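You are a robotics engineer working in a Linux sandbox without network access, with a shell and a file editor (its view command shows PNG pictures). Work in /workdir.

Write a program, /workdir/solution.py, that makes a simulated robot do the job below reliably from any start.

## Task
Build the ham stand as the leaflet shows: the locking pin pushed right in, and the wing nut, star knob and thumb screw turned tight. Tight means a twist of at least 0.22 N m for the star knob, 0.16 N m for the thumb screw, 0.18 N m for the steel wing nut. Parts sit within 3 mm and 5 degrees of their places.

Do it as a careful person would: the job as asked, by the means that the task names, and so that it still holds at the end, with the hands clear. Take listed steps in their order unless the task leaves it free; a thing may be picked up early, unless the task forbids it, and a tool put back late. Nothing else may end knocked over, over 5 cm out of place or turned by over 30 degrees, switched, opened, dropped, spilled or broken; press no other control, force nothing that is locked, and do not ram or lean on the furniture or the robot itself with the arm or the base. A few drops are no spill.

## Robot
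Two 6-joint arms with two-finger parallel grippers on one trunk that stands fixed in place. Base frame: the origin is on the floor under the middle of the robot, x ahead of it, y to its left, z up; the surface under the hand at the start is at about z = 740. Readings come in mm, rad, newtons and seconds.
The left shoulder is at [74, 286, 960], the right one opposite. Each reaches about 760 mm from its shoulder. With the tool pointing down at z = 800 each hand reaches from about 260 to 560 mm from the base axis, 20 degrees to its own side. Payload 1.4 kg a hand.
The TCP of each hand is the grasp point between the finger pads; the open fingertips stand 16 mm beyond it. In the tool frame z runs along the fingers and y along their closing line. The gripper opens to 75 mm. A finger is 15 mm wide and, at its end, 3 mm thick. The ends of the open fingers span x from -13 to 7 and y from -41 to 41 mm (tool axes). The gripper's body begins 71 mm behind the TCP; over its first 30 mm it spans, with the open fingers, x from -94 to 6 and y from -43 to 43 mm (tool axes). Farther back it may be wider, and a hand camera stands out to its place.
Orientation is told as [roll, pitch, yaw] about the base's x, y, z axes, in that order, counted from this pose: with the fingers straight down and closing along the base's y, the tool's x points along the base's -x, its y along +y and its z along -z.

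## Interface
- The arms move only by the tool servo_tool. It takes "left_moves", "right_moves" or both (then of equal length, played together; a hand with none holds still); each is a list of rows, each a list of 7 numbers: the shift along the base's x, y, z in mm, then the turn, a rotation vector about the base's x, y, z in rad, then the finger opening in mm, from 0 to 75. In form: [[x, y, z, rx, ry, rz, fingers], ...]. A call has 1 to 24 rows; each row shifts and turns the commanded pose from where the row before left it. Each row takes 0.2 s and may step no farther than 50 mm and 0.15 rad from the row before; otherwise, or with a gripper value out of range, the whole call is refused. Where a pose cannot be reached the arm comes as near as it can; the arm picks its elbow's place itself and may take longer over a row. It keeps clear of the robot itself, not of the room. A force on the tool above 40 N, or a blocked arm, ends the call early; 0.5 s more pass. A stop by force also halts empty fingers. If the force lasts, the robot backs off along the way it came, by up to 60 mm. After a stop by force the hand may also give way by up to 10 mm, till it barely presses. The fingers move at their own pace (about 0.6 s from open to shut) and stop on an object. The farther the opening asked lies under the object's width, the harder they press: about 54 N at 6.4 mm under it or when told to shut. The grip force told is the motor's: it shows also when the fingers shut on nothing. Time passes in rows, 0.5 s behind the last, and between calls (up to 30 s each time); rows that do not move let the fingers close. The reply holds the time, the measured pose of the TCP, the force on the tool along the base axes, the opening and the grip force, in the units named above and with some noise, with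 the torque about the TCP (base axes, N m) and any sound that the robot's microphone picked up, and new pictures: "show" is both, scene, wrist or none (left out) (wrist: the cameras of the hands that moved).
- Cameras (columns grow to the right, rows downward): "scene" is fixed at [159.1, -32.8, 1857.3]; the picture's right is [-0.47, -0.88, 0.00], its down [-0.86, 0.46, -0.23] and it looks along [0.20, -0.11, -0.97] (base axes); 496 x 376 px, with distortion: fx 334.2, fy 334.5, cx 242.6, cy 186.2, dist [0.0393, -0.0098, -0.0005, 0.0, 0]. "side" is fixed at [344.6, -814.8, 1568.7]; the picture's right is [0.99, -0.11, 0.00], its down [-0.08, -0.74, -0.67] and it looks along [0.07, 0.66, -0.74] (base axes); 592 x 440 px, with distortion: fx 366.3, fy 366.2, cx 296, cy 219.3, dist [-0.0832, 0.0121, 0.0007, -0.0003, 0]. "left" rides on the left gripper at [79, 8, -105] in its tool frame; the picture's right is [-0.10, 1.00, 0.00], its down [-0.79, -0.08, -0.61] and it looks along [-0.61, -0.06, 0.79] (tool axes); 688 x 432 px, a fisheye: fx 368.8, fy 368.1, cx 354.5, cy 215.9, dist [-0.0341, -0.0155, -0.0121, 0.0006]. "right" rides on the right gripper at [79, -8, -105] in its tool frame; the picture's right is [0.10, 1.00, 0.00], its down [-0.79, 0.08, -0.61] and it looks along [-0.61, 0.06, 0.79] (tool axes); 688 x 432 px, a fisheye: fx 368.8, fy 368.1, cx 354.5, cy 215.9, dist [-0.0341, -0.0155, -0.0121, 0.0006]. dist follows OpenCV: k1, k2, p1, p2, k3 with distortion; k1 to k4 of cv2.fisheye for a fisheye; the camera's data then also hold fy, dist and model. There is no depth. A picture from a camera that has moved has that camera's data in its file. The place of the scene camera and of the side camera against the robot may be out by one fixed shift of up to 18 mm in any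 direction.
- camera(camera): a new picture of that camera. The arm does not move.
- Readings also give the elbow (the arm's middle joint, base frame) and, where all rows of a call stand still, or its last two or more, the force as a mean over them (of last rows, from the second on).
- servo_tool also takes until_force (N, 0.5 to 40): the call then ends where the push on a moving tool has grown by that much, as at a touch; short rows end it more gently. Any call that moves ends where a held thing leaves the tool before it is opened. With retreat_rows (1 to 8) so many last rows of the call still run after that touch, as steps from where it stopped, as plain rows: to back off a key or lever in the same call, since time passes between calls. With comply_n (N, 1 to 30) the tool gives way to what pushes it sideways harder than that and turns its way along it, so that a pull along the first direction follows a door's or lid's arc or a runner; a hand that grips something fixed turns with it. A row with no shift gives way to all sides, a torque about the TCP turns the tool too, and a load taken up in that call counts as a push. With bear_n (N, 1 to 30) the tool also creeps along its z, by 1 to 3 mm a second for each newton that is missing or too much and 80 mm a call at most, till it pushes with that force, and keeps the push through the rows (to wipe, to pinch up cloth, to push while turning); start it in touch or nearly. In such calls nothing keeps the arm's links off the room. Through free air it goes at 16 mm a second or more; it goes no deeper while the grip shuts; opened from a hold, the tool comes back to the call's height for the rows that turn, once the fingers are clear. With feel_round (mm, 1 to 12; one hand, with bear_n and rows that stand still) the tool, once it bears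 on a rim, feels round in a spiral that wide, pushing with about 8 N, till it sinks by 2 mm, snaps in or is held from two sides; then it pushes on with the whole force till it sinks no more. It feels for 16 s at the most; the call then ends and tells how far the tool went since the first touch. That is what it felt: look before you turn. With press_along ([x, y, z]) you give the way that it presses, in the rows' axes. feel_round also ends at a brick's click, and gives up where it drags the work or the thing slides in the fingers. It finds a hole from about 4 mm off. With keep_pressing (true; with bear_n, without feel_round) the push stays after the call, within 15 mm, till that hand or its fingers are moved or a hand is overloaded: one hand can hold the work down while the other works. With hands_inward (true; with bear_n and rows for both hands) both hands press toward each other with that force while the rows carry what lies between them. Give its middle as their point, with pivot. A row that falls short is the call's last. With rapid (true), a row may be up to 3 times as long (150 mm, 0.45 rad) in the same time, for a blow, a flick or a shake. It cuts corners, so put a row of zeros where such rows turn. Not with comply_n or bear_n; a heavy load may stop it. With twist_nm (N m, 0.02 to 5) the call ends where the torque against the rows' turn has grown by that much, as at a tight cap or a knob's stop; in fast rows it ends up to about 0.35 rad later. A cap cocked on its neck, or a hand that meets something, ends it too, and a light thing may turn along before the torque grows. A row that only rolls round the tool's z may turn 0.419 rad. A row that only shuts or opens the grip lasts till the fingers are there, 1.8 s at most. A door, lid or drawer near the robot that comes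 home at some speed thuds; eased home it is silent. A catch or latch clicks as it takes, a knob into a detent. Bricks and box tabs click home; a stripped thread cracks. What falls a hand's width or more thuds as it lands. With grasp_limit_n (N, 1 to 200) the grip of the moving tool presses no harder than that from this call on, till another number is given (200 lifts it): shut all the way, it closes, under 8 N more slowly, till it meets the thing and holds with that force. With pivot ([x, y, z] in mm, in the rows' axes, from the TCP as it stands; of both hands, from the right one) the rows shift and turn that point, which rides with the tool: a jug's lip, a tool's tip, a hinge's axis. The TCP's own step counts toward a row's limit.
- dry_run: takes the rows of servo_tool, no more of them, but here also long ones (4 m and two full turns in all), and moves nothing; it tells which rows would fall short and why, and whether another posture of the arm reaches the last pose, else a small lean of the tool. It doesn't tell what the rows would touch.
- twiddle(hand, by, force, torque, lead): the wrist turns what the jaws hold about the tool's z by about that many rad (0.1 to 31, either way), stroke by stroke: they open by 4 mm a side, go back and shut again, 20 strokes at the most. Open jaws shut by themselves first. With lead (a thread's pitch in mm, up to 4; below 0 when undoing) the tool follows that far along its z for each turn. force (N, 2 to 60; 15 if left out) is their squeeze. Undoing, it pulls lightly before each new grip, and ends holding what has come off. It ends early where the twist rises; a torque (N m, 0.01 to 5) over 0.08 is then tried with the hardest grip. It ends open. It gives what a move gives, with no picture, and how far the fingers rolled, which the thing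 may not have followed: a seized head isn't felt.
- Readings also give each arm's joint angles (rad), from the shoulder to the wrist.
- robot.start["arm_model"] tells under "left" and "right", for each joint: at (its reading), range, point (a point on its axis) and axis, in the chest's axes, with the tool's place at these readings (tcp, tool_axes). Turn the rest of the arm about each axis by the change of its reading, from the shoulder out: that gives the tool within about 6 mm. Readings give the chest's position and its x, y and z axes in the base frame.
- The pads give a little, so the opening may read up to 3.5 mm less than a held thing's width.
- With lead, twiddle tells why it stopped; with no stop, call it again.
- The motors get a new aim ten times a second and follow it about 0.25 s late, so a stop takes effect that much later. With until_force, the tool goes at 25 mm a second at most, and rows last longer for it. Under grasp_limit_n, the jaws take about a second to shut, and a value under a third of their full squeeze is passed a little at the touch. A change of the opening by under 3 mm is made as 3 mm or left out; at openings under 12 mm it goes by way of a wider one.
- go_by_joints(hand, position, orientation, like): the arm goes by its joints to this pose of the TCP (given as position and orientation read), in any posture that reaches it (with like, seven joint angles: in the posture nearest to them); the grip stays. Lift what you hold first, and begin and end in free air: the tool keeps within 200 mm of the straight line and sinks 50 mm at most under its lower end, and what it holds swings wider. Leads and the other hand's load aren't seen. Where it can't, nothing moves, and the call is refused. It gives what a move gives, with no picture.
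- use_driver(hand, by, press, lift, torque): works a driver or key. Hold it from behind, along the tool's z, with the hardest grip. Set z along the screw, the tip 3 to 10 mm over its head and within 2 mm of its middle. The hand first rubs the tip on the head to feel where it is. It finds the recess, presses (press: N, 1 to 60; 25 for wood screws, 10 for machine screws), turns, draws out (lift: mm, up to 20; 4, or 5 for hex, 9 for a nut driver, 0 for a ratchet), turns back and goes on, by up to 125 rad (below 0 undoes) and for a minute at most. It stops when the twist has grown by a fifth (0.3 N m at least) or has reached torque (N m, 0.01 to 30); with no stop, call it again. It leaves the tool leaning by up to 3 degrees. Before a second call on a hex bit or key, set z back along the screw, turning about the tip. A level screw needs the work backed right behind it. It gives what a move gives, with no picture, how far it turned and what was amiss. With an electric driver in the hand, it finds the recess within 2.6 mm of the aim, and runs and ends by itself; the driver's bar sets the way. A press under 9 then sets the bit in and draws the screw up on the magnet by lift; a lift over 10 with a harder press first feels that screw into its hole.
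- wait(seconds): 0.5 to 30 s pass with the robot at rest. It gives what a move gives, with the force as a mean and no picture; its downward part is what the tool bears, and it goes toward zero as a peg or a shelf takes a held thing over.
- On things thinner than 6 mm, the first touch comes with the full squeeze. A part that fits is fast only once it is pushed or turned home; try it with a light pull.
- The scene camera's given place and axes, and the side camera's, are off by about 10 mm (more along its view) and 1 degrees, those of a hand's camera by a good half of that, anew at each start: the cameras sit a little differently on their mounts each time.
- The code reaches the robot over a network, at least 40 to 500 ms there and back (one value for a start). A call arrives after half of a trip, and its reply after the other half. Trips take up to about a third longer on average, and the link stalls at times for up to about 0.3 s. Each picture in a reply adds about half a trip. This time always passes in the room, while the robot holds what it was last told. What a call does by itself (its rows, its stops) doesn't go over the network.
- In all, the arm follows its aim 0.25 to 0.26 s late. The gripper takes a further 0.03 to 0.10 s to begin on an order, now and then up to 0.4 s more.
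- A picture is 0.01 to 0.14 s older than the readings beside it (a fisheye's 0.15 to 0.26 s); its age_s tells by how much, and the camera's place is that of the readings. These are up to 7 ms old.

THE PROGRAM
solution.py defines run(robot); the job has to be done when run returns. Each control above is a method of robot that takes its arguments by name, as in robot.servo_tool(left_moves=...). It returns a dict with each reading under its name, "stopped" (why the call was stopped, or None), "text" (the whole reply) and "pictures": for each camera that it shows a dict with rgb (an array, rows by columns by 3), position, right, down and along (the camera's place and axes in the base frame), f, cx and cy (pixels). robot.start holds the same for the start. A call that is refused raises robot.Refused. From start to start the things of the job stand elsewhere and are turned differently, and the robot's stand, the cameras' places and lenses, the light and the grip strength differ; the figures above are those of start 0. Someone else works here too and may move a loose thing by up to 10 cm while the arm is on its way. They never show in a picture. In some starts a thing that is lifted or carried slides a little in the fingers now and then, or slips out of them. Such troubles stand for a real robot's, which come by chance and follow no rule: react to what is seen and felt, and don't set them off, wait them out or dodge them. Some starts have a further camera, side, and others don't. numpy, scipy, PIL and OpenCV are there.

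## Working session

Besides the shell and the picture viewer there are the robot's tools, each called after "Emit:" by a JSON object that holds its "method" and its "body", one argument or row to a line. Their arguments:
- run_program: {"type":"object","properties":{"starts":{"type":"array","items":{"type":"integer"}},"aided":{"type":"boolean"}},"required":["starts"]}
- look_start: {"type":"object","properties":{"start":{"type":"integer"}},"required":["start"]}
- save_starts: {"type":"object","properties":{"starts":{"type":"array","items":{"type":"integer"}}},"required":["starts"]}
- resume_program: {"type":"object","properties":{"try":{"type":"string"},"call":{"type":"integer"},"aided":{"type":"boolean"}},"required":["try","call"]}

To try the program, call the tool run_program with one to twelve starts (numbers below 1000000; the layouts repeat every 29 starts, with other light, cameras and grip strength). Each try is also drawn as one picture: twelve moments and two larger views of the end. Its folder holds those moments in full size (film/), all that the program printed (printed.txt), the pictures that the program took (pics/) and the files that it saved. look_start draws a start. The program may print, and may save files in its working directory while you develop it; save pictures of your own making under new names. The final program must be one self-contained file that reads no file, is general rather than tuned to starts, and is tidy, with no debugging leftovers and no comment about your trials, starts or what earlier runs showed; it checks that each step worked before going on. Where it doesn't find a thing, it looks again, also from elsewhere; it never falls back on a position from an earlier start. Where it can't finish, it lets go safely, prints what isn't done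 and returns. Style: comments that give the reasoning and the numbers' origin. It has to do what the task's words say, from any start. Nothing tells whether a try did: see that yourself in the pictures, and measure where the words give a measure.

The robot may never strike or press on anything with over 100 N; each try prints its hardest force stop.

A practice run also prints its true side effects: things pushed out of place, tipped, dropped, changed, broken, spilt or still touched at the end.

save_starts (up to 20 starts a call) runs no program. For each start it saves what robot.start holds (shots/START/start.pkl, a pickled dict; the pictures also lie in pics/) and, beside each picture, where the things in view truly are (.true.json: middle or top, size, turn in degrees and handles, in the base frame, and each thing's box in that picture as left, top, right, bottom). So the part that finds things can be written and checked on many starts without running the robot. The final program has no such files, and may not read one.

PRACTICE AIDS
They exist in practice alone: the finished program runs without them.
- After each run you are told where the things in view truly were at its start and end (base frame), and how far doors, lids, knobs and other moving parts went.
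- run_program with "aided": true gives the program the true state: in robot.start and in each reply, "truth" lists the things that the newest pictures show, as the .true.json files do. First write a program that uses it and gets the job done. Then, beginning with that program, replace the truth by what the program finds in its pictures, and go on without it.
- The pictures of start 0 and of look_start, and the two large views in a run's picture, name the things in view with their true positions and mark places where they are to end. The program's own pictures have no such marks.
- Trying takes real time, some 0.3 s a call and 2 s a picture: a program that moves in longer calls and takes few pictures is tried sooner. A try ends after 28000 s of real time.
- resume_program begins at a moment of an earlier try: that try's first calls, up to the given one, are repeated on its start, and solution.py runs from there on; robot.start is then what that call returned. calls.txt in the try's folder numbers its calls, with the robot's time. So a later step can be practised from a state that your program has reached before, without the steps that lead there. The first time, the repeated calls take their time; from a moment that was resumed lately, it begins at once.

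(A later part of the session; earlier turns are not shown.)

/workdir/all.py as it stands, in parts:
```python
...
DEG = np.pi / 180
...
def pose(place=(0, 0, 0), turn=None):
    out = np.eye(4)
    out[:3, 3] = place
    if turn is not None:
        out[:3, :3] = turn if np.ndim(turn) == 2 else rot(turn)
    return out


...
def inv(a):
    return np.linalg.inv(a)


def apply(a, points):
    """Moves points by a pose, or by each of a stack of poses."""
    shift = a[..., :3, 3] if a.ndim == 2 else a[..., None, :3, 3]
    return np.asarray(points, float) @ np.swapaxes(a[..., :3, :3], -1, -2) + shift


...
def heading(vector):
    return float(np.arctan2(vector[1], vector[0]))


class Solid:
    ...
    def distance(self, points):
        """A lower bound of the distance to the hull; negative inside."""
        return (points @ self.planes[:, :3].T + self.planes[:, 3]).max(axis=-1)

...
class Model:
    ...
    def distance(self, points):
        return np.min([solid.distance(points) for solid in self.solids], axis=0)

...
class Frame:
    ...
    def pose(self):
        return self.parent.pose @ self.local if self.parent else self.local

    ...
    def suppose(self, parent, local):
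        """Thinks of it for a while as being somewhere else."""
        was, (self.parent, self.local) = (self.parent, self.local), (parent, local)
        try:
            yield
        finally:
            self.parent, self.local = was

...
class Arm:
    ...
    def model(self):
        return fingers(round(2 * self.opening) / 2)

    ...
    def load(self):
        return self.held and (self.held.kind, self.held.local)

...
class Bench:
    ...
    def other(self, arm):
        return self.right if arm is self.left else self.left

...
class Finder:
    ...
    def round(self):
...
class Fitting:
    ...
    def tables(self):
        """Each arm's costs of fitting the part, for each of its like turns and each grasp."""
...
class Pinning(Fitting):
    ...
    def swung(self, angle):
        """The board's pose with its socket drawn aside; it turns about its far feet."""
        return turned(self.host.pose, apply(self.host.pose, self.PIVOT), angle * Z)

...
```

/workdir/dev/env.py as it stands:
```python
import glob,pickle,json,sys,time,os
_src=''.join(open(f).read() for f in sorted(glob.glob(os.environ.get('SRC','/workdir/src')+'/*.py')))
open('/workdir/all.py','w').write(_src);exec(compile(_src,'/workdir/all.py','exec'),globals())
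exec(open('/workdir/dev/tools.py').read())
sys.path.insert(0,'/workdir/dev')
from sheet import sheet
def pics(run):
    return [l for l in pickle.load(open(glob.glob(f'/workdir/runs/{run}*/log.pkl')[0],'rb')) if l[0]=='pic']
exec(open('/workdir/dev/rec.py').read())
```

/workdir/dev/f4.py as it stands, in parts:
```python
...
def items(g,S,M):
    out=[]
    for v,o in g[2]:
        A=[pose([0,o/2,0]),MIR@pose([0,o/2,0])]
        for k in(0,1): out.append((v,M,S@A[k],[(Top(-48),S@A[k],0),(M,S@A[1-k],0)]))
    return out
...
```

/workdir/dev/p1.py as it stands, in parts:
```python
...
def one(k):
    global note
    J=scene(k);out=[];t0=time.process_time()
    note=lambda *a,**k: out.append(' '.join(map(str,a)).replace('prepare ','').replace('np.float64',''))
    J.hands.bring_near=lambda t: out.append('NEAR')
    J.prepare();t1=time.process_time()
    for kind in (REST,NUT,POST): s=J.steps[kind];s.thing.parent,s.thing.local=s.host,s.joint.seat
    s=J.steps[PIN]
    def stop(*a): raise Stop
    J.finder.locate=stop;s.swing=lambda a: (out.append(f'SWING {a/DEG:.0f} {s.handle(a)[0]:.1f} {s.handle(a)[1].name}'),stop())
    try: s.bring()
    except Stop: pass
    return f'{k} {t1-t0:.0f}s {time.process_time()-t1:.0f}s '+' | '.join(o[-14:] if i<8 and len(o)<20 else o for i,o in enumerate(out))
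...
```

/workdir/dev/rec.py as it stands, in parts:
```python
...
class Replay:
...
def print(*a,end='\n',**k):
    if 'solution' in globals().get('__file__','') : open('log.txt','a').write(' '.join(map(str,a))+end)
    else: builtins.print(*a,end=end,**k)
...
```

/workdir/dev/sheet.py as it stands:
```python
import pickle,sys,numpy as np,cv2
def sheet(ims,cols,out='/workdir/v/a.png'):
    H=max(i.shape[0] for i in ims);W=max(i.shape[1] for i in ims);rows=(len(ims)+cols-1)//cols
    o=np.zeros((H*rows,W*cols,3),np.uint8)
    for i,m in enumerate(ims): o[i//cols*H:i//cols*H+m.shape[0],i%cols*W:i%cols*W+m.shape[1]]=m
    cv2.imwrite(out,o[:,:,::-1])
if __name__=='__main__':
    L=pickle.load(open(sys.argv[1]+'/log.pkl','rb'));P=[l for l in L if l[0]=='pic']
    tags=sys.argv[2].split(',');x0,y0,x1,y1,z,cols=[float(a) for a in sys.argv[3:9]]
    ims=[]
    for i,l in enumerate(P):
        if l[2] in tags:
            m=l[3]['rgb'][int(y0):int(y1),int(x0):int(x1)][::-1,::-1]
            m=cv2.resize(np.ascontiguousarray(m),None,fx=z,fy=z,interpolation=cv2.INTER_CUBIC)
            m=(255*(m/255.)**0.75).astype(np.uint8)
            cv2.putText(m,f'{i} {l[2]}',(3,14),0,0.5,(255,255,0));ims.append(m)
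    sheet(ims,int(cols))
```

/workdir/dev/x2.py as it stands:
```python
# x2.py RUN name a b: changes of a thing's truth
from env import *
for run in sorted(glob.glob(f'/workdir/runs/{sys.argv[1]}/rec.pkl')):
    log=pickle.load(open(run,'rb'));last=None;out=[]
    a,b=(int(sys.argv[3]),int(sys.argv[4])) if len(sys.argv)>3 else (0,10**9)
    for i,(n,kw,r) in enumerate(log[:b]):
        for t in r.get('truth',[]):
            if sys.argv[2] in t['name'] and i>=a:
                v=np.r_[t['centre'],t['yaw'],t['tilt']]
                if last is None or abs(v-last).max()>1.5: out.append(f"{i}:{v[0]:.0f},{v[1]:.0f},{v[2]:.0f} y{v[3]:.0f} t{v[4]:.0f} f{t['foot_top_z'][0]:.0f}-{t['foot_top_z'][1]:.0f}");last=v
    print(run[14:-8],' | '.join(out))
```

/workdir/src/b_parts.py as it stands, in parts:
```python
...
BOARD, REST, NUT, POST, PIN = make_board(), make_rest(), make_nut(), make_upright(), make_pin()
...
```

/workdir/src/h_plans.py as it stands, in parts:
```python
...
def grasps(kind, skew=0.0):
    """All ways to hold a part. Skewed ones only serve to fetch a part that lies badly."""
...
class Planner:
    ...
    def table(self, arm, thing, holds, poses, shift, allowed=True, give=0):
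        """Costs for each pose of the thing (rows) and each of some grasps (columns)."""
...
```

```bash
cd /workdir; cat src/f_bench.py src/e_arm.py
```

```text
# ------------------------------------------------------------------ the bench

# Balls along an arm: shares of the five points that forward() gives, and radii.
LINK_SHARES = np.array([[1 - s, s, 0, 0, 0] for s in (0, 0.25, 0.5, 0.75)]
                       + [[0, 1 - s, s, 0, 0] for s in np.linspace(0, 1, 6)] + [[0, 0, 0, 1, 0], [0, 0, 0, 0, 1]])
LINK_RADII = np.array([45, 38, 38, 38, 45, 45, 45, 42, 40, 40, 42, 44])
FLOOR = TABLE - 2  # a fingertip may bear on the table


class Bench:
    """Both arms and the things on the table: seeing them, and moving among them."""

    def __init__(self, robot):
        self.belief, self.things = Belief(), {}
        self.table = Frame(self.belief, None, np.eye(4), np.zeros(6))
        # Until the table is surveyed the hands stay above its tallest part and near the robot.
        self.floor, self.top = TABLE + 190, Solid(box((150, 900), (-700, 520), (0, 2000)))
        self.left, self.right = self.arms = [Arm(robot, self.belief, name) for name in ("left", "right")]
        self.rng = np.random.default_rng(0)
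        for arm in self.arms:
            self.find_mount(arm, View(robot.start["pictures"][arm.name]))

    def other(self, arm):
        return self.right if arm is self.left else self.left

    def add(self, kind):
        if kind not in self.things:
            self.things[kind] = Thing(self.table, kind)
        return self.things[kind]

    def others(self, *kinds):
        """The things whose places are known, but for some."""
        return [thing for thing in self.things.values() if not thing.lost and thing.kind not in kinds]

    # -- seeing

    def find_mount(self, arm, view):
        """The fingers in the picture tell how the camera sits on the hand."""
        seen = inv(arm.camera.local)
        slopes = -adjoint(arm.camera.local) @ arm.camera.slopes_in(arm)
        prior = self.belief.predict(slopes) + np.diag([0.3, 0.1, 0.3, 0.002, 0.002, 0.002]) ** 2
        fit = Fit(view, fingers(round(arm.opening, 1)), seen, prior, [(PALM, seen, 2)])
        if fit.support > 0.5:
            self.belief.learn(slopes, prior, fit.twist, fit.covariance)
        return fit

    def screens(self, arm, things):
        """What may hide some things from a hand's camera."""
        back = inv(arm.camera.pose)
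        out = [(model, back @ hand.pose, margin) for hand, margin in ((arm, 0.8), (self.other(arm), 2.5))
               for model in (hand.model, PALM)[hand in things:]]
        return out + [(other.model, back @ other.pose, -0.3) for other in self.others() if other not in things]

    def fit(self, arm, view, thing, screens=None, turn=np.eye(4)):
        """Fits a thing together with what sits on it at a known place."""
        riders = [other for other in self.things.values() if other.parent is thing and other.doubt < 1.5]
        model = Group([(thing.model, np.eye(4))] + [(rider.model, rider.local) for rider in riders])
        seen = inv(arm.camera.pose) @ thing.pose @ turn
        slopes = adjoint(inv(turn)) @ thing.slopes_in(arm.camera)
        # No fit is better than the model and the lens: some 0.1 mm, and of the distance
        # 0.2 %, or as much as 0.3 mm are of the thing's size.
        middle = apply(seen, thing.model.middle)
        sight = seen[:3, :3].T @ middle
        floor = np.diag([0.1] * 3 + [0.1 / thing.model.radius] * 3) ** 2
        floor[:3, :3] += max(0.002, 0.3 / thing.model.radius) ** 2 * np.outer(sight, sight)
        carry = adjoint(pose(thing.model.middle))
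        prior = self.belief.predict(slopes) + carry @ floor @ carry.T
        fit = Fit(view, model, seen, prior, screens or self.screens(arm, [thing, *riders]))
        fit.slopes, fit.prior = slopes, prior
        return fit

    def observe(self, arm, view, thing, least=None, screens=None, wary=False):
        """Corrects the belief by a thing's edges in a new picture; tells whether they were there.

        If wary, a middling fit is tried again as though the thing had been nudged and the arm were farther off.
        """
        fit = self.fit(arm, view, thing, screens)
        if wary and fit.count > 8 and (fit.support < 0.6 or fit.surprise > 15):
            before = self.belief.covariance.copy()
            arm.shake(1, 1.5)
            thing.nudge()
            wide = self.fit(arm, view, thing, screens)
            if wide.evidence > fit.evidence + 2 + 0.02 * fit.count:
                fit = wide
            else:
                self.belief.covariance = before
        found = fit.count > 8 and fit.support > (least or thing.support) and fit.surprise < 40
        thing.unseen = 0 if found else thing.unseen + (fit.count > 30)  # pictures in a row that should have shown it
        if found:
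            self.belief.learn(fit.slopes, fit.prior, fit.twist, fit.covariance)
        return found

    def scan(self, arm, view, wanted):
        """Observes what steadies the view, the stand as far as it is built and the other hand if that is near, and then the wanted things."""
        parents, found = [thing.parent for thing in self.things.values()], {}
        stand = [thing for thing in self.things.values() if thing.kind is BOARD or thing in parents]
        hands = [hand for hand in self.arms if hand is not arm and apart(hand.pose, arm.camera.pose)[0] < 330]
        for thing in sorted({*stand, *hands, *wanted}, key=lambda thing: (thing not in stand, thing not in hands, -thing.model.radius)):
            found[thing] = self.observe(arm, view, thing, wary=thing in (*wanted, *hands))
        return all(found[thing] for thing in wanted)

    # -- keeping clear

    def clearance(self, arm, joints, opening, ignore=(), load=None, others=None):
        """The least gap in mm between the arm and anything else, for a stack of joint angles.

        load is (kind, pose in the tool) of a thing in the hand; others are the other arm's angles and opening, if not its present ones.
        """
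        tools, points = forward(arm.side, joints)
        balls = hand_balls(round(opening))
        if load:
            balls = np.vstack([balls, np.pad(apply(load[1], load[0].skin), ((0, 0), (0, 1)))])
        links = LINK_SHARES @ points
        centres = np.concatenate([apply(tools, balls[:, :3]), links[:, 4:]], axis=1)
        radii = np.r_[balls[:, 3], LINK_RADII[4:] + 8]
        x, y, z = np.moveaxis(centres, -1, 0)
        # The controller keeps the hand off the robot's stand, going by the motors' angles. Dry runs
        # show what it avoids: the slab under the shoulders, the arms' feet and the pole.
        palm = apply(forward(arm.side, joints - arm.errors[:6])[0] - tools, [(0, 0, -90)])
        u, v, w = np.moveaxis(centres + palm, -1, 0)
        wall = self.top.planes[self.top.planes[:, 1].argmax()]
        gaps = np.min([z - self.floor, -(centres @ wall[:3] + wall[3]),  # the table, and the wall on its left
                       np.maximum(u - 169, w - 862), np.maximum(np.hypot(u - 60, abs(v) - 300) - 68, w - 1000),
                       np.maximum(u - 40, abs(v) - 90)], axis=0)
        obstacles = [(thing.model, thing.pose) for thing in self.things.values() if thing not in ignore and thing is not arm.held]
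        other = self.other(arm)
        if other not in ignore:
            angles, width = others or (other.joints, other.opening)
            tool, points = forward(other.side, angles)
            obstacles.append((hand_body(round(width)), tool))
            spans = cdist(centres.reshape(-1, 3), LINK_SHARES @ points) - LINK_RADII - 10
            gaps = np.minimum(gaps, spans.min(axis=1).reshape(gaps.shape))
        low, high = centres.min(axis=(0, 1)) - 70, centres.max(axis=(0, 1)) + 70
        exact = np.full(len(tools), np.inf)
        for model, where in obstacles:
            middle = apply(where, model.middle)
            if (middle > low - model.radius).all() and (middle < high + model.radius).all():
                near = (x - middle[0]) ** 2 + (y - middle[1]) ** 2 + (z - middle[2]) ** 2 < (model.radius + 30 + radii) ** 2
                if near.any():
                    gap = model.gap(apply(inv(where), centres[near]))
                    gaps[near] = np.minimum(gaps[near], gap)
                    # An edge can slip between the balls, so close calls are checked against the fingers' faces.
                    for k in np.unique(np.nonzero(near)[0][gap < 7]):
                        if (gaps[k] > radii).all():
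                            edges = apply(inv(tools[k]) @ where, model.points)
                            edges = edges[(abs(edges - (-30, 0, -18)) < (45, opening / 2 + 30, 42)).all(axis=1)]
                            exact[k] = fingers(round(opening)).distance(edges).min(initial=exact[k])
        # The hand must also miss its own arm, up to the middle of the forearm.
        some = np.flatnonzero(radii[:len(balls)] > 18).tolist() + list(range(0, len(balls), 12))
        own = np.linalg.norm(centres[:, some, None] - links[:, None, :8], axis=-1) - radii[some, None] - LINK_RADII[:8]
        return np.min([(gaps - radii).min(axis=1), exact - 1, own.min(axis=(1, 2)) + 10], axis=0)

    def back_off(self, arm):
        """Takes a hand 40 mm away from what it touches: back along its fingers if that is free and in reach, else aslant or up."""
        side, _, back = -arm.pose[:3, :3].T
        ways = [back] + [back * np.cos(a) + side * np.sin(a) for a in np.array([30, -30, 60, -60, 90, -90]) * DEG] + [back + Z, Z]
        best = -np.inf, []
        for way in ways:
            path = arm.line(shifted(arm.pose, 40 * unit(way)), 5)
            if len(path):
                gaps = self.clearance(arm, path, arm.opening, load=arm.load)
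                best = max(best, (gaps.clip(max=2).sum() + 2 * min(gaps[-1], 12) + len(path), path), key=lambda entry: entry[0])
                if len(path) > 7 and gaps[-1] > 8 and gaps.min() > min(gaps[0], 0) - 1:
                    break
        arm.friction.blur(5)
        arm.follow(best[1], free=False)

    def route(self, arm, goal, opening, room):
        """Corners of a path in joint space that keeps 20 mm off, as far as its ends allow; None if it finds none."""
        start, load = arm.joints, arm.load
        ends = self.clearance(arm, np.array([start, goal]), opening, load=load)
        if ends[1] < room:
            raise Trouble(f"the {arm.name} arm has no room where it is to go")
        lever = np.array([450, 450, 400, 250, 180, 100])

        def length(a, b):
            return np.linalg.norm((a - b) * lever, axis=-1)

        def free(a, b):
            joints = np.linspace(a, b, int(length(a, b) / 15) + 2)[1:]
            wanted = np.minimum(margin, np.minimum(ends[0] + margin / 130 * length(joints, start),
                                                   ends[1] + margin / 130 * length(joints, goal)) - 1.5)
            return all((self.clearance(arm, joints[k::3], opening, load=load) >= wanted[k::3]).all()
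                       for k in range(min(3, len(joints))))

        trees, margin = [[[start]], [[goal]]], 20  # each node is the path from its root
        path = [start, goal] if free(start, goal) else None
        for attempt in range(400):
            if path:
                break
            margin = np.interp(attempt, (60, 250), (20, 6))
            if attempt % 2:  # the way out of a narrow end is the step that gains most room, and leads mostly upward
                tree = trees[attempt // 2 % 2]
                node = tree[self.rng.integers(len(tree))][-1]
                aim = arm.solve(shifted(forward(arm.side, node)[0], self.rng.normal(50 * Z, 30)) @ pose(turn=self.rng.normal(0, 0.12, 3)))[0]
                if attempt % 3 == 0:
                    steps = self.rng.normal(0, 8, (20, 6)) / lever
                    gaps = self.clearance(arm, np.vstack([node + share * steps for share in (0.4, 1, 2)]), opening, load=load)
                    aim = node + 2 * steps[((3, 2, 1) @ gaps.reshape(3, -1).clip(max=30)).argmax()]
            else:            # and so do ways round: shoulder back, elbow open
                aim = start + self.rng.uniform(-0.1, 1.1) * (goal - start)
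                aim += min(0.3 + attempt / 40, 2) * self.rng.normal([0, -0.25, -0.05, 0, 0, 0], 0.25)
                aim[1:4] -= 0 if attempt % 4 else (0.05, 0.15, -0.1)
            again, room = arm.solve(forward(arm.side, aim)[0])
            if room < 0.04 or abs(again - aim).max() > 1e-6:
                continue
            joined = []
            for tree in trees:
                for branch in sorted(tree, key=lambda nodes: length(nodes[-1], aim))[:2]:
                    if free(branch[-1], aim):
                        tree.append(branch + [aim])
                        joined.append(tree[-1])
                        break
            if len(joined) == 2:
                path = joined[0] + joined[1][-2::-1]
        for k in range(len(path or ()) - 2, 0, -1):
            if free(path[k - 1], path[k + 1]):
                del path[k]
        return path

    def travel(self, arm, goal, opening=None, room=-2):
        """Goes by a free way to link angles, if these leave it so many mm of room."""
        def loose():  # nothing touches the fingers or stands between them
            openings = np.linspace(arm.opening, arm.opening if opening is None else opening, 4).round()
            return min(self.clearance(arm, arm.joints[None], width, load=arm.load)[0] for width in set(openings)) > 0

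        for _ in range(3):
            if not loose():
                note('back off', self.clearance(arm, arm.joints[None], arm.opening, load=arm.load))
                self.back_off(arm)
            if opening is not None and opening < arm.opening - 3 and loose() and self.clearance(arm, goal[None], arm.opening)[0] < 10:
                arm.clasp(opening)
            corners = self.route(arm, goal, max(arm.opening, opening or 0), room)
            if not corners:
                note('no way', arm.name)
                self.back_off(arm)
                continue
            path = []
            for a, b in zip(corners, corners[1:]):
                # Short first and last steps keep the arm from swinging wide.
                count = int(abs(b - a).max() / 0.08) + 3
                shares = np.linspace(0, 1, count + 1)[1:]
                path += list(a + (b - a) * (0.15 * shares + 0.85 * shares ** 2 * (3 - 2 * shares))[:, None])
            stopped = arm.follow(path, opening if loose() else None)
            arrived = not stopped and abs(arm.joints - goal).max() < 0.06
            if not arrived or (abs(arm.friction.offset).max() > 0.025 and not arm.held):
                arm.recover()
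            if arrived:
                if opening not in (None, arm.order):
                    arm.clasp(opening)
                return
        raise Trouble(f"the {arm.name} arm finds no free way")


# ------------------------------------------------------------------ the arms
# Link lengths and joint ranges are those of robot.start["arm_model"]. The
# third of the seven joint readings never moves and is left out.
< truncated lines 260-361 >
...lopes = self.slopes(motors, way)
        spread = np.einsum("jab,jb->ja", self.doubt, slopes)
        gain = spread * (abs(way) / ((slopes * spread).sum(axis=1) + self.SCATTER ** 2))[:, None]
        self.state += gain * (lag - self.lag(motors, way)).clip(-0.03, 0.03)[:, None]
        self.doubt -= gain[:, :, None] * spread[:, None]


class Arm:
    """One arm, steered by the true angles of its links.

    A link stands off its motor by a zero error, by the gear's play and by
    sag; these are learnt from pictures. A motor stands off its command by
    friction; that is learnt from the readings.
    """

    # Half the play in rad, from slow test moves.
    PLAY = np.array([3.1, 1.5, 0.5, 2.2, 5.2, 8.5]) / 1000
    # N m per rad, from pressing on the table.
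    STIFFNESS = np.array([80, 80, 80, 10, 10, 10])
    # What the model leaves unexplained; it changes as a joint moves.
    WOBBLE = np.array([1.5, 1.5, 2, 3, 4, 4]) / 1000
    # To the other hand's camera its fingers are one more thing to see; they show half of their edges.
    support, unseen, slopes_in = 0.42, 0, Frame.slopes_in

    def __init__(self, robot, belief, name):
        self.robot, self.belief, self.name = robot, belief, name
        self.side = side = 1 if name == "left" else -1
        self.errors = np.concatenate([np.zeros(6), self.PLAY, np.zeros(12)])
        self.slot = belief.join(self, np.concatenate([
            [0.03] * 6, 0.4 * self.PLAY + 0.0005, [1e-6, 0.001, 0.002, 0.01, 0.01, 1e-6], self.WOBBLE]))
        # The camera's place as told; its true mount is off by some mm, most along its view.
        along = unit(np.array([-0.6094, -0.0599 * side, 0.7906]))
        down = unit(np.cross(along, [-0.0978 * side, 0.9952, 0]))
        self.told_mount = pose((79, 7.85 * side, -104.85), np.column_stack([np.cross(down, along), down, along]))
        self.camera = Frame(belief, self, self.told_mount, [3.5, 3.5, 7, 0.008, 0.008, 0.008])
        self.slack = np.zeros(6)        # where each link is within its play, -1 to 1
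        self.friction = Friction(side)
        self.held, self.grip, self.order = None, None, OPEN
        self.motors = self.read_motors(robot.start)
        self.read(robot.start)
        self.anchor()

    # -- where it is

    def read_motors(self, reply):
        axes = Rotation.from_euler("xyz", reply[self.name + "_orientation"]).as_matrix() @ TOOL_DOWN
        by_pose = inverse(self.side, pose(reply[self.name + "_position"], axes))[0]
        # Both kinds of reading carry some 0.5 mrad of noise.
        return (by_pose + np.delete(reply[self.name + "_joint angles"], 2)) / 2

    def read(self, reply):
        self.opening = reply[self.name + "_opening"]
        self.force, self.torque = np.array(reply[self.name + "_ft_force"]), np.array(reply[self.name + "_torque"])
        self.track(self.read_motors(reply))

    def track(self, motors):
        """Takes up a move of the motors: the play first, then the links follow."""
        step, self.motors = motors - self.motors, motors
        self.slack = (self.slack - step / self.errors[6:12].clip(0.0005)).clip(-1, 1)
        keep = np.exp(-abs(step) / 0.4 - np.minimum(abs(step) / 0.03, 0.2))
        self.shake(keep, np.sqrt(1 - keep ** 2))

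    def shake(self, keep=0, spread=1):
        """Keeps a share of the wobble and adds some that is new."""
        self.belief.fade(slice(self.slot.stop - 6, self.slot.stop), keep, np.diag((spread * self.WOBBLE) ** 2))
        self.errors[-6:] *= keep

    def nudge(self):
        self.shake(1, 2)

    def features(self, motors, slack):
        return np.hstack([np.eye(6), np.diag(slack), np.diag(gravity(self.side, motors)), np.eye(6)])

    @property
    def joints(self):
        return self.motors + self.features(self.motors, self.slack) @ self.errors

    @property
    def pose(self):
        return forward(self.side, self.joints)[0]

    @property
    def model(self):
        return fingers(round(2 * self.opening) / 2)

    @property
    def load(self):
        return self.held and (self.held.kind, self.held.local)

    def slopes(self):
        out = np.zeros((6, len(self.belief.covariance)))
        out[:, self.slot] = jacobian(self.side, self.joints) @ self.features(self.motors, self.slack)
        return out

    def correct(self, step):
        self.errors += step

    def solve(self, tools):
        """Link angles for tool poses, and the room that they leave the motors."""
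        joints, room = inverse(self.side, tools)
        motors = joints - self.errors[:6]
        return joints, np.minimum(room, np.minimum(motors - LOWER, UPPER - motors).min(axis=-1))

    # -- moving it

    def anchor(self):
        """Rows only add to the command, which is unknown at the start and after a stop. A move by joints sets it outright."""
        self.command, tool = self.motors, forward(self.side, self.motors)[0]
        angles = Rotation.from_matrix(tool[:3, :3] @ TOOL_DOWN).as_euler("xyz")
        try:
            self.read(self.robot.go_by_joints(hand=self.name, position=tool[:3, 3].tolist(), orientation=angles.tolist(),
                                              like=np.insert(self.motors, 2, 0).tolist()))
        except self.robot.Refused:
            note('anchor refused')
            self.friction.blur(50)

    def recover(self):
        """Over thousands of rows the command drifts from what they add up to, and that is learnt as an offset. This clears both."""
        note('recover', self.name, self.friction.offset.round(3))
        self.anchor()
        self.friction.offset[:] = 0
        self.friction.blur(5)

    def send(self, commands, opening=None, **options):
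        """Plays motor commands, a row each unless the step is too long. Returns why it stopped, if it did."""
        self.order = self.order if opening is None else opening
        steps = [self.command]
        for command in commands:
            command = command.clip(LOWER + 0.003, UPPER - 0.003)
            distance, angle = apart(*forward(self.side, np.array([steps[-1], command]))[0])
            count = int(max(distance / 42, angle / 0.125, abs(command - steps[-1]).max() / 0.125)) + 1
            steps += list(np.linspace(steps[-1], command, count + 1)[1:])
        for first in range(0, len(steps) - 1, 24):
            part = np.array(steps[first:first + 25])
            tools = forward(self.side, part)[0]
            rows = [[*(b[:3, 3] - a[:3, 3]), *rotvec(b[:3, :3] @ a[:3, :3].T), self.order]
                    for a, b in zip(tools, tools[1:])]
            reply = self.robot.servo_tool(**{self.name + "_moves": np.array(rows).tolist()}, **options)
            stopped = reply["stopped"] or next((name for name in reply if "out of reach" in name), None)
            if not stopped:
                for command in part[1:-1]:  # the way the motors took decides where the play lies
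                    low, high = (command - self.lag(command, way) for way in (1, -1))
                    if ((self.motors < low - 0.02) | (self.motors > high + 0.02)).any():
                        self.track(self.motors.clip(low - 0.02, high + 0.02))
            self.read(reply)
            self.command, self.reply = part[-1], reply
            if stopped:
                self.read(self.robot.wait(seconds=0.5))
                self.anchor()
            self.feel()
            if stopped:
                return stopped
        return None

    def feel(self):
        """The fingers tell whether what they held is still there."""
        thing = self.held
        if thing and not self.grip.holds(min(self.opening, self.grip.width)):
            if self.opening < 0.5:
                self.held = None
                thing.lose()
                raise Trouble(f"the {thing.kind.name} has slipped out of the hand")
            self.grip = Grasp(self.grip.tool, self.opening, self.grip.depth, self.grip.opening - self.opening)
            raise Trouble(f"the {thing.kind.name} has shifted in the hand")

    def sag(self, motors):
        """How far the command must lead the motors to carry what the hand holds."""
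        if not self.held:
            return 0
        tools = forward(self.side, motors + np.vstack([np.zeros(6), 1e-5 * np.eye(6)]))[0]
        heights = apply(tools, [apply(self.held.local, self.held.model.middle)])[:, 0, 2] / 1000
        return self.held.kind.weight * (heights[1:] - heights[0]) / 1e-5 / self.STIFFNESS

    def lag(self, motors, way=np.zeros(6)):
        return self.friction.lag(motors, way) + self.sag(motors)

    def commands(self, path):
        """Motor commands that take the links through these angles, and the way each motor goes last."""
        out, way, here = [], np.zeros(6), self.joints
        motors, slack = self.motors, self.slack
        for joints in path:
            moving = abs(joints - here) > 0.0003
            turn = np.where(moving, np.sign(joints - here), way)
            slack = np.where(moving, -turn, slack)
            if (turn != way).any() and not out:  # take up the friction first, so that all joints start together
                out.append(motors + self.lag(motors, turn))
            way, here = turn, np.where(moving, joints, here)
            motors = np.where(moving, joints - self.features(motors, slack) @ self.errors, motors)
            motors = np.where(moving, joints - self.features(motors, slack) @ self.errors, motors)
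            out.append(motors + self.lag(motors, way))
        return out, way, motors

    def levers(self, point):
        """How a point of the tool moves, along the base's axes, for a turn of each joint."""
        return self.pose[:3, :3] @ (adjoint(pose(-np.asarray(point, float))) @ jacobian(self.side, self.joints))[:3]

    def strain(self, force, point=(0, 0, 16)):
        """How far the command must lead the motors for a point of the tool to press with a force."""
        return force @ self.levers(point) / 1000 / self.STIFFNESS

    def follow(self, path, opening=None, free=True, lead=0.0, **options):
        """Moves along link angles. In free air the lag that remains is friction, and is learnt."""
        if not len(path):
            return "out of reach"
        start = self.motors
        commands, way, _ = self.commands(path)
        commands = [command + lead for command in commands]
        stopped = self.send(commands + commands[-1:], opening, **options)
        self.friction.blur(0.15 + 8 * norm(self.motors - start))
        if free and not stopped:
            crept = np.sign(self.motors - start) * (abs(self.motors - start) > 0.004)
            self.friction.learn(self.motors, np.where(way == 0, crept, way), self.command - self.motors - self.sag(self.motors))
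        return stopped

    def relax(self, opening=None, rows=1, **options):
        """Sets the command where the motors are, so that they neither press nor creep."""
        return self.send([self.motors + self.lag(self.motors)] * rows, opening, **options)

    def clasp(self, opening, **options):
        """Works the fingers with the arm at rest."""
        self.send([self.command] * 2, opening, **options)

    def through(self, tools):
        """Link angles through some tool poses, as far as these are in reach."""
        joints, room = self.solve(np.array(tools))
        return joints[np.minimum.accumulate(room > min(-0.01, self.solve(self.pose)[1] - 0.01))]

    def line(self, goal, step=8.0):
        """Link angles along the straight line to a tool pose."""
        start = self.pose
        distance, angle = apart(start, goal)
        count = int(max(distance / step, angle * 150 / step)) + 1
        return self.through([between(start, goal, k / count) for k in range(1, count + 1)])

    def settle(self, goal, within=0.7, point=(0, 0, 0), loose=None):
        """Brings a point of the tool within so many mm of its place at a pose near by; along loose it may miss thrice that.

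        Each joint that moves stops a little at random, so only as few of them move as it takes.
        """
        weights = np.diag([1, 1, 1, 35, 35, 35.0])
        if loose is not None:
            loose = goal[:3, :3].T @ loose
            weights[:3, :3] -= 2 / 3 * np.outer(loose, loose)
        weights = weights @ adjoint(pose(-np.asarray(point, float)))
        subsets = np.array(list(itertools.product((0, 1), repeat=6))[1:])
        learnt, force, stalls = self.friction.state.copy(), self.force, 0
        for _ in range(8):
            start, miss = self.joints, weights @ to_twist(inv(self.pose) @ goal)
            slopes = weights @ jacobian(self.side, start)
            steps = np.linalg.pinv(slopes * subsets[:, None]) @ miss
            scatter = (slopes ** 2).sum(axis=0) * Friction.SCATTER ** 2
            left = ((steps @ slopes.T - miss) ** 2).sum(axis=1) + subsets @ scatter
            path = np.linspace(start, start + steps[left.argmin()], int(norm(miss) / 8) + 2)[1:]
            if norm(miss) < within or left.min() > 0.75 * miss @ miss or self.follow(path):
                break
            if norm(miss) > 3 and norm(slopes @ (self.joints - start)) < 0.3 * norm(miss):
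                stalls += 1 + (norm(self.force - force) > 10)
            if stalls > 2:  # that is no friction: something is in the way
                note('blocked', miss.round(1), (self.force - force).round())
                self.friction.state = learnt
                self.relax()
                break

    def nimble(self, point):
        """The joint turns that shift a point of the tool by a mm, as far as that goes without shoulder and elbow.

        Going to and fro under their load, these two would sink.
        """
        share = np.array([0.5, 0, 0, 1, 1, 1])
        slopes = self.levers(point) * share
        return np.linalg.solve(slopes @ slopes.T + 40 ** 2 * np.eye(3), slopes) * share

    def wiggle(self, goal, way, radius, point, press=0.0):
        """Goes slowly to a pose while a point of the tool circles about the way, so that what meets a rim slips into its hole.

        The point bears along the way as if told to go press mm farther. A goal that much deeper
        would not do: the wrist gives most, and as it swings back the point would skid off.
        """
        start, shares = self.pose, np.linspace(0, 1, 23)[1:]
        radii = radius * np.minimum(1, np.minimum(4 * shares, 8 * (1 - shares)))
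        circles = about_axis(way, 20 * shares + np.random.uniform(0, 2 * np.pi)) @ unit(np.cross(way, (1, 2, 3))) * radii[:, None]
        lead = self.strain(way, point)
        turns = circles @ self.nimble(point) + np.outer(np.minimum(6 * shares, 1), lead * press / (way @ self.levers(point) @ lead))
        path = self.through([between(start, goal, share) for share in shares])
        self.follow(path + turns[:len(path)], free=False)

    def look(self):
        self.relax(rows=2, show="wrist")  # the picture is up to 0.26 s older than the readings
        return View(self.reply["pictures"][self.name])
```

```bash
cd /workdir; export OMP_NUM_THREADS=1; cat > /tmp/t2.py <<'E'
import sys; sys.path.insert(0,'/workdir/dev')
import env
from env import *
k='068_start102'
R=Replay(k); J=load(f'/workdir/runs/{k}/ck_trouble0.pkl',R)
st=J.steps[PIN]; B=J.bench
for t in B.things.values(): print(t.kind.name,t.pose[:3,3].round(),round(heading(t.pose[:3,0])/DEG),t.parent is B.table,t.lost)
post,planner=B.things[POST],J.hands.planner
holds = [grasp for grasp in grasps(POST) if grasp.depth == 5 and apply(grasp.tool, 5 * Z)[2] < 70]
print(len(holds))
loose = [other for other in B.things.values() if other.parent is B.table and other is not st.host]
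for a in (0,8,-8,14,-14,20,-20,27,-27,34,-34,42,-42):
    where=st.swung(a*DEG); skin=apply(where,BOARD.skin)
    gaps={o.kind.name:round(o.model.distance(apply(inv(o.pose), skin)).min()) for o in loose}
    with st.host.suppose(None,where):
        c={arm.name:round(planner.table(arm, post, holds, [post.pose], 0 * Z)[0].min(),1) for arm in B.arms}
        tb={arm.name:round(v.min(),1) for arm,v in st.tables().items()}
    print(a,min(gaps.items(),key=lambda x:x[1]),round(-B.top.distance(skin).max()),c,tb)
E
python /tmp/t2.py 2>&1 | sed 's/np.float64//g'; python dev/p1.py 15
```

```text
spiked rest [ 587. -214.  762.] 89 False False
board [591. -64. 738.] 88 True False
wing nut [448. 243. 747.] 0 True True
upright [640. 396. 740.] 178 True False
locking pin [ 406. -186.  751.] 95 True False
wooden arm [ 599. -334.  740.] 13 True False
star knob [ 378. -281.  740.] 36 True False
hoof ring [539. 297. 785.] 86 True False
thumb screw [357. -66. 748.] 130 True False
leaflet [693. -45. 740.] -83 True False
holder [539. 300. 740.] -94 True False
140
0 ('leaflet', -10) 209 {'left': (inf), 'right': (inf)} {'left': (inf), 'right': (inf)}
8 ('leaflet', 35) 174 {'left': (inf), 'right': (inf)} {'left': (inf), 'right': (inf)}
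-8 ('leaflet', -22) 208 {'left': (inf), 'right': (inf)} {'left': (inf), 'right': (inf)}
14 ('leaflet', 37) 136 {'left': (inf), 'right': (inf)} {'left': (9.5), 'right': (inf)}
-14 ('leaflet', -30) 208 {'left': (inf), 'right': (inf)} {'left': (inf), 'right': (inf)}
20 ('thumb screw', 16) 99 {'left': (inf), 'right': (inf)} {'left': (9.4), 'right': (inf)}
-20 ('leaflet', -47) 179 {'left': (inf), 'right': (inf)} {'left': (inf), 'right': (inf)}
27 ('thumb screw', 2) 60 {'left': (inf), 'right': (inf)} {'left': (5.9), 'right': (10.7)}
-27 ('leaflet', -62) 141 {'left': (inf), 'right': (inf)} {'left': (inf), 'right': (inf)}
34 ('thumb screw', 1) 23 {'left': (inf), 'right': (inf)} {'left': (5.5), 'right': (9.4)}
-34 ('leaflet', -62) 108 {'left': (inf), 'right': (inf)} {'left': (inf), 'right': (inf)}
42 ('locking pin', -4) -13 {'left': (inf), 'right': (inf)} {'left': (2.7), 'right': (6.1)}
-42 ('leaflet', -62) 75 {'left': (inf), 'right': (inf)} {'left': (inf), 'right': (inf)}
15 13s 14s G 20 0.8 right
prepare spiked rest 1.1
prepare wing nut 1.3
prepare upright 0.3
prepare locking pin 0.6
prepare wooden arm 0.8
prepare star knob 0.5
prepare hoof ring 0.8
prepare thumb screw 0.8
swing options [(np.float64(inf), 0), (np.float64(inf), 8), (np.float64(inf), 14), (np.float64(11.9), 20)]
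```

```bash
cd /workdir; export OMP_NUM_THREADS=1; ls runs/068_start102 | tr '\n' ' '; sed -i 's/ck_trouble0/ck_begin3/' /tmp/t2.py; python /tmp/t2.py 2>&1 | sed 's/np.float64//g'; python dev/x2.py 068_start102 leaflet | cut -c1-150 | head; python dev/x2.py 068_start102 board | cut -c1-150 | head
```

```text
calls.txt ck_begin0.pkl ck_begin1.pkl ck_begin2.pkl ck_begin3.pkl ck_hover0.pkl ck_hover1.pkl ck_hover2.pkl ck_placed0.pkl ck_placed1.pkl ck_placed2.pkl ck_trouble0.pkl ck_trouble1.pkl ck_trouble2.pkl ck_trouble3.pkl ck_trouble4.pkl ck_trouble5.pkl ck_trouble6.pkl film film.png log.txt notes.pkl pics printed.txt rec.pkl solution.py spiked rest [ 586. -216.  762.] 88 False False
board [591. -66. 737.] 88 True False
wing nut [ 589. -134.  765.] 50 False False
upright [596.  84. 761.] 87 False False
locking pin [ 406. -187.  751.] 95 True False
wooden arm [ 599. -334.  740.] 13 True False
star knob [ 378. -281.  740.] 36 True False
hoof ring [541. 296. 785.] 86 True False
thumb screw [358. -66. 748.] 130 True False
leaflet [693. -46. 740.] -83 True False
holder [540. 300. 740.] -94 True False
140
0 ('leaflet', -11) 208 {'left': (0.2), 'right': (0.3)} {'left': (inf), 'right': (inf)}
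8 ('leaflet', 35) 175 {'left': (0.2), 'right': (0.2)} {'left': (inf), 'right': (inf)}
-8 ('leaflet', -21) 206 {'left': (0.2), 'right': (inf)} {'left': (inf), 'right': (inf)}
14 ('leaflet', 38) 137 {'left': (0.3), 'right': (0.2)} {'left': (inf), 'right': (inf)}
-14 ('leaflet', -29) 206 {'left': (0.2), 'right': (inf)} {'left': (inf), 'right': (inf)}
20 ('thumb screw', 15) 100 {'left': (0.3), 'right': (0.2)} {'left': (9.6), 'right': (inf)}
-20 ('leaflet', -47) 178 {'left': (inf), 'right': (inf)} {'left': (inf), 'right': (inf)}
27 ('thumb screw', 2) 60 {'left': (0.3), 'right': (0.2)} {'left': (9.4), 'right': (inf)}
-27 ('leaflet', -61) 141 {'left': (inf), 'right': (inf)} {'left': (inf), 'right': (inf)}
34 ('thumb screw', 1) 24 {'left': (0.3), 'right': (0.3)} {'left': (9.4), 'right': (inf)}
-34 ('leaflet', -61) 107 {'left': (inf), 'right': (inf)} {'left': (inf), 'right': (inf)}
42 ('locking pin', -4) -13 {'left': (0.3), 'right': (0.3)} {'left': (6.8), 'right': (inf)}
-42 ('leaflet', -61) 75 {'left': (inf), 'right': (inf)} {'left': (inf), 'right': (inf)}
068_start102 20:797,-44,873 y-88 t0 f740-1005
068_start102 0:586,-65,772 y88 t0 f740-804
```

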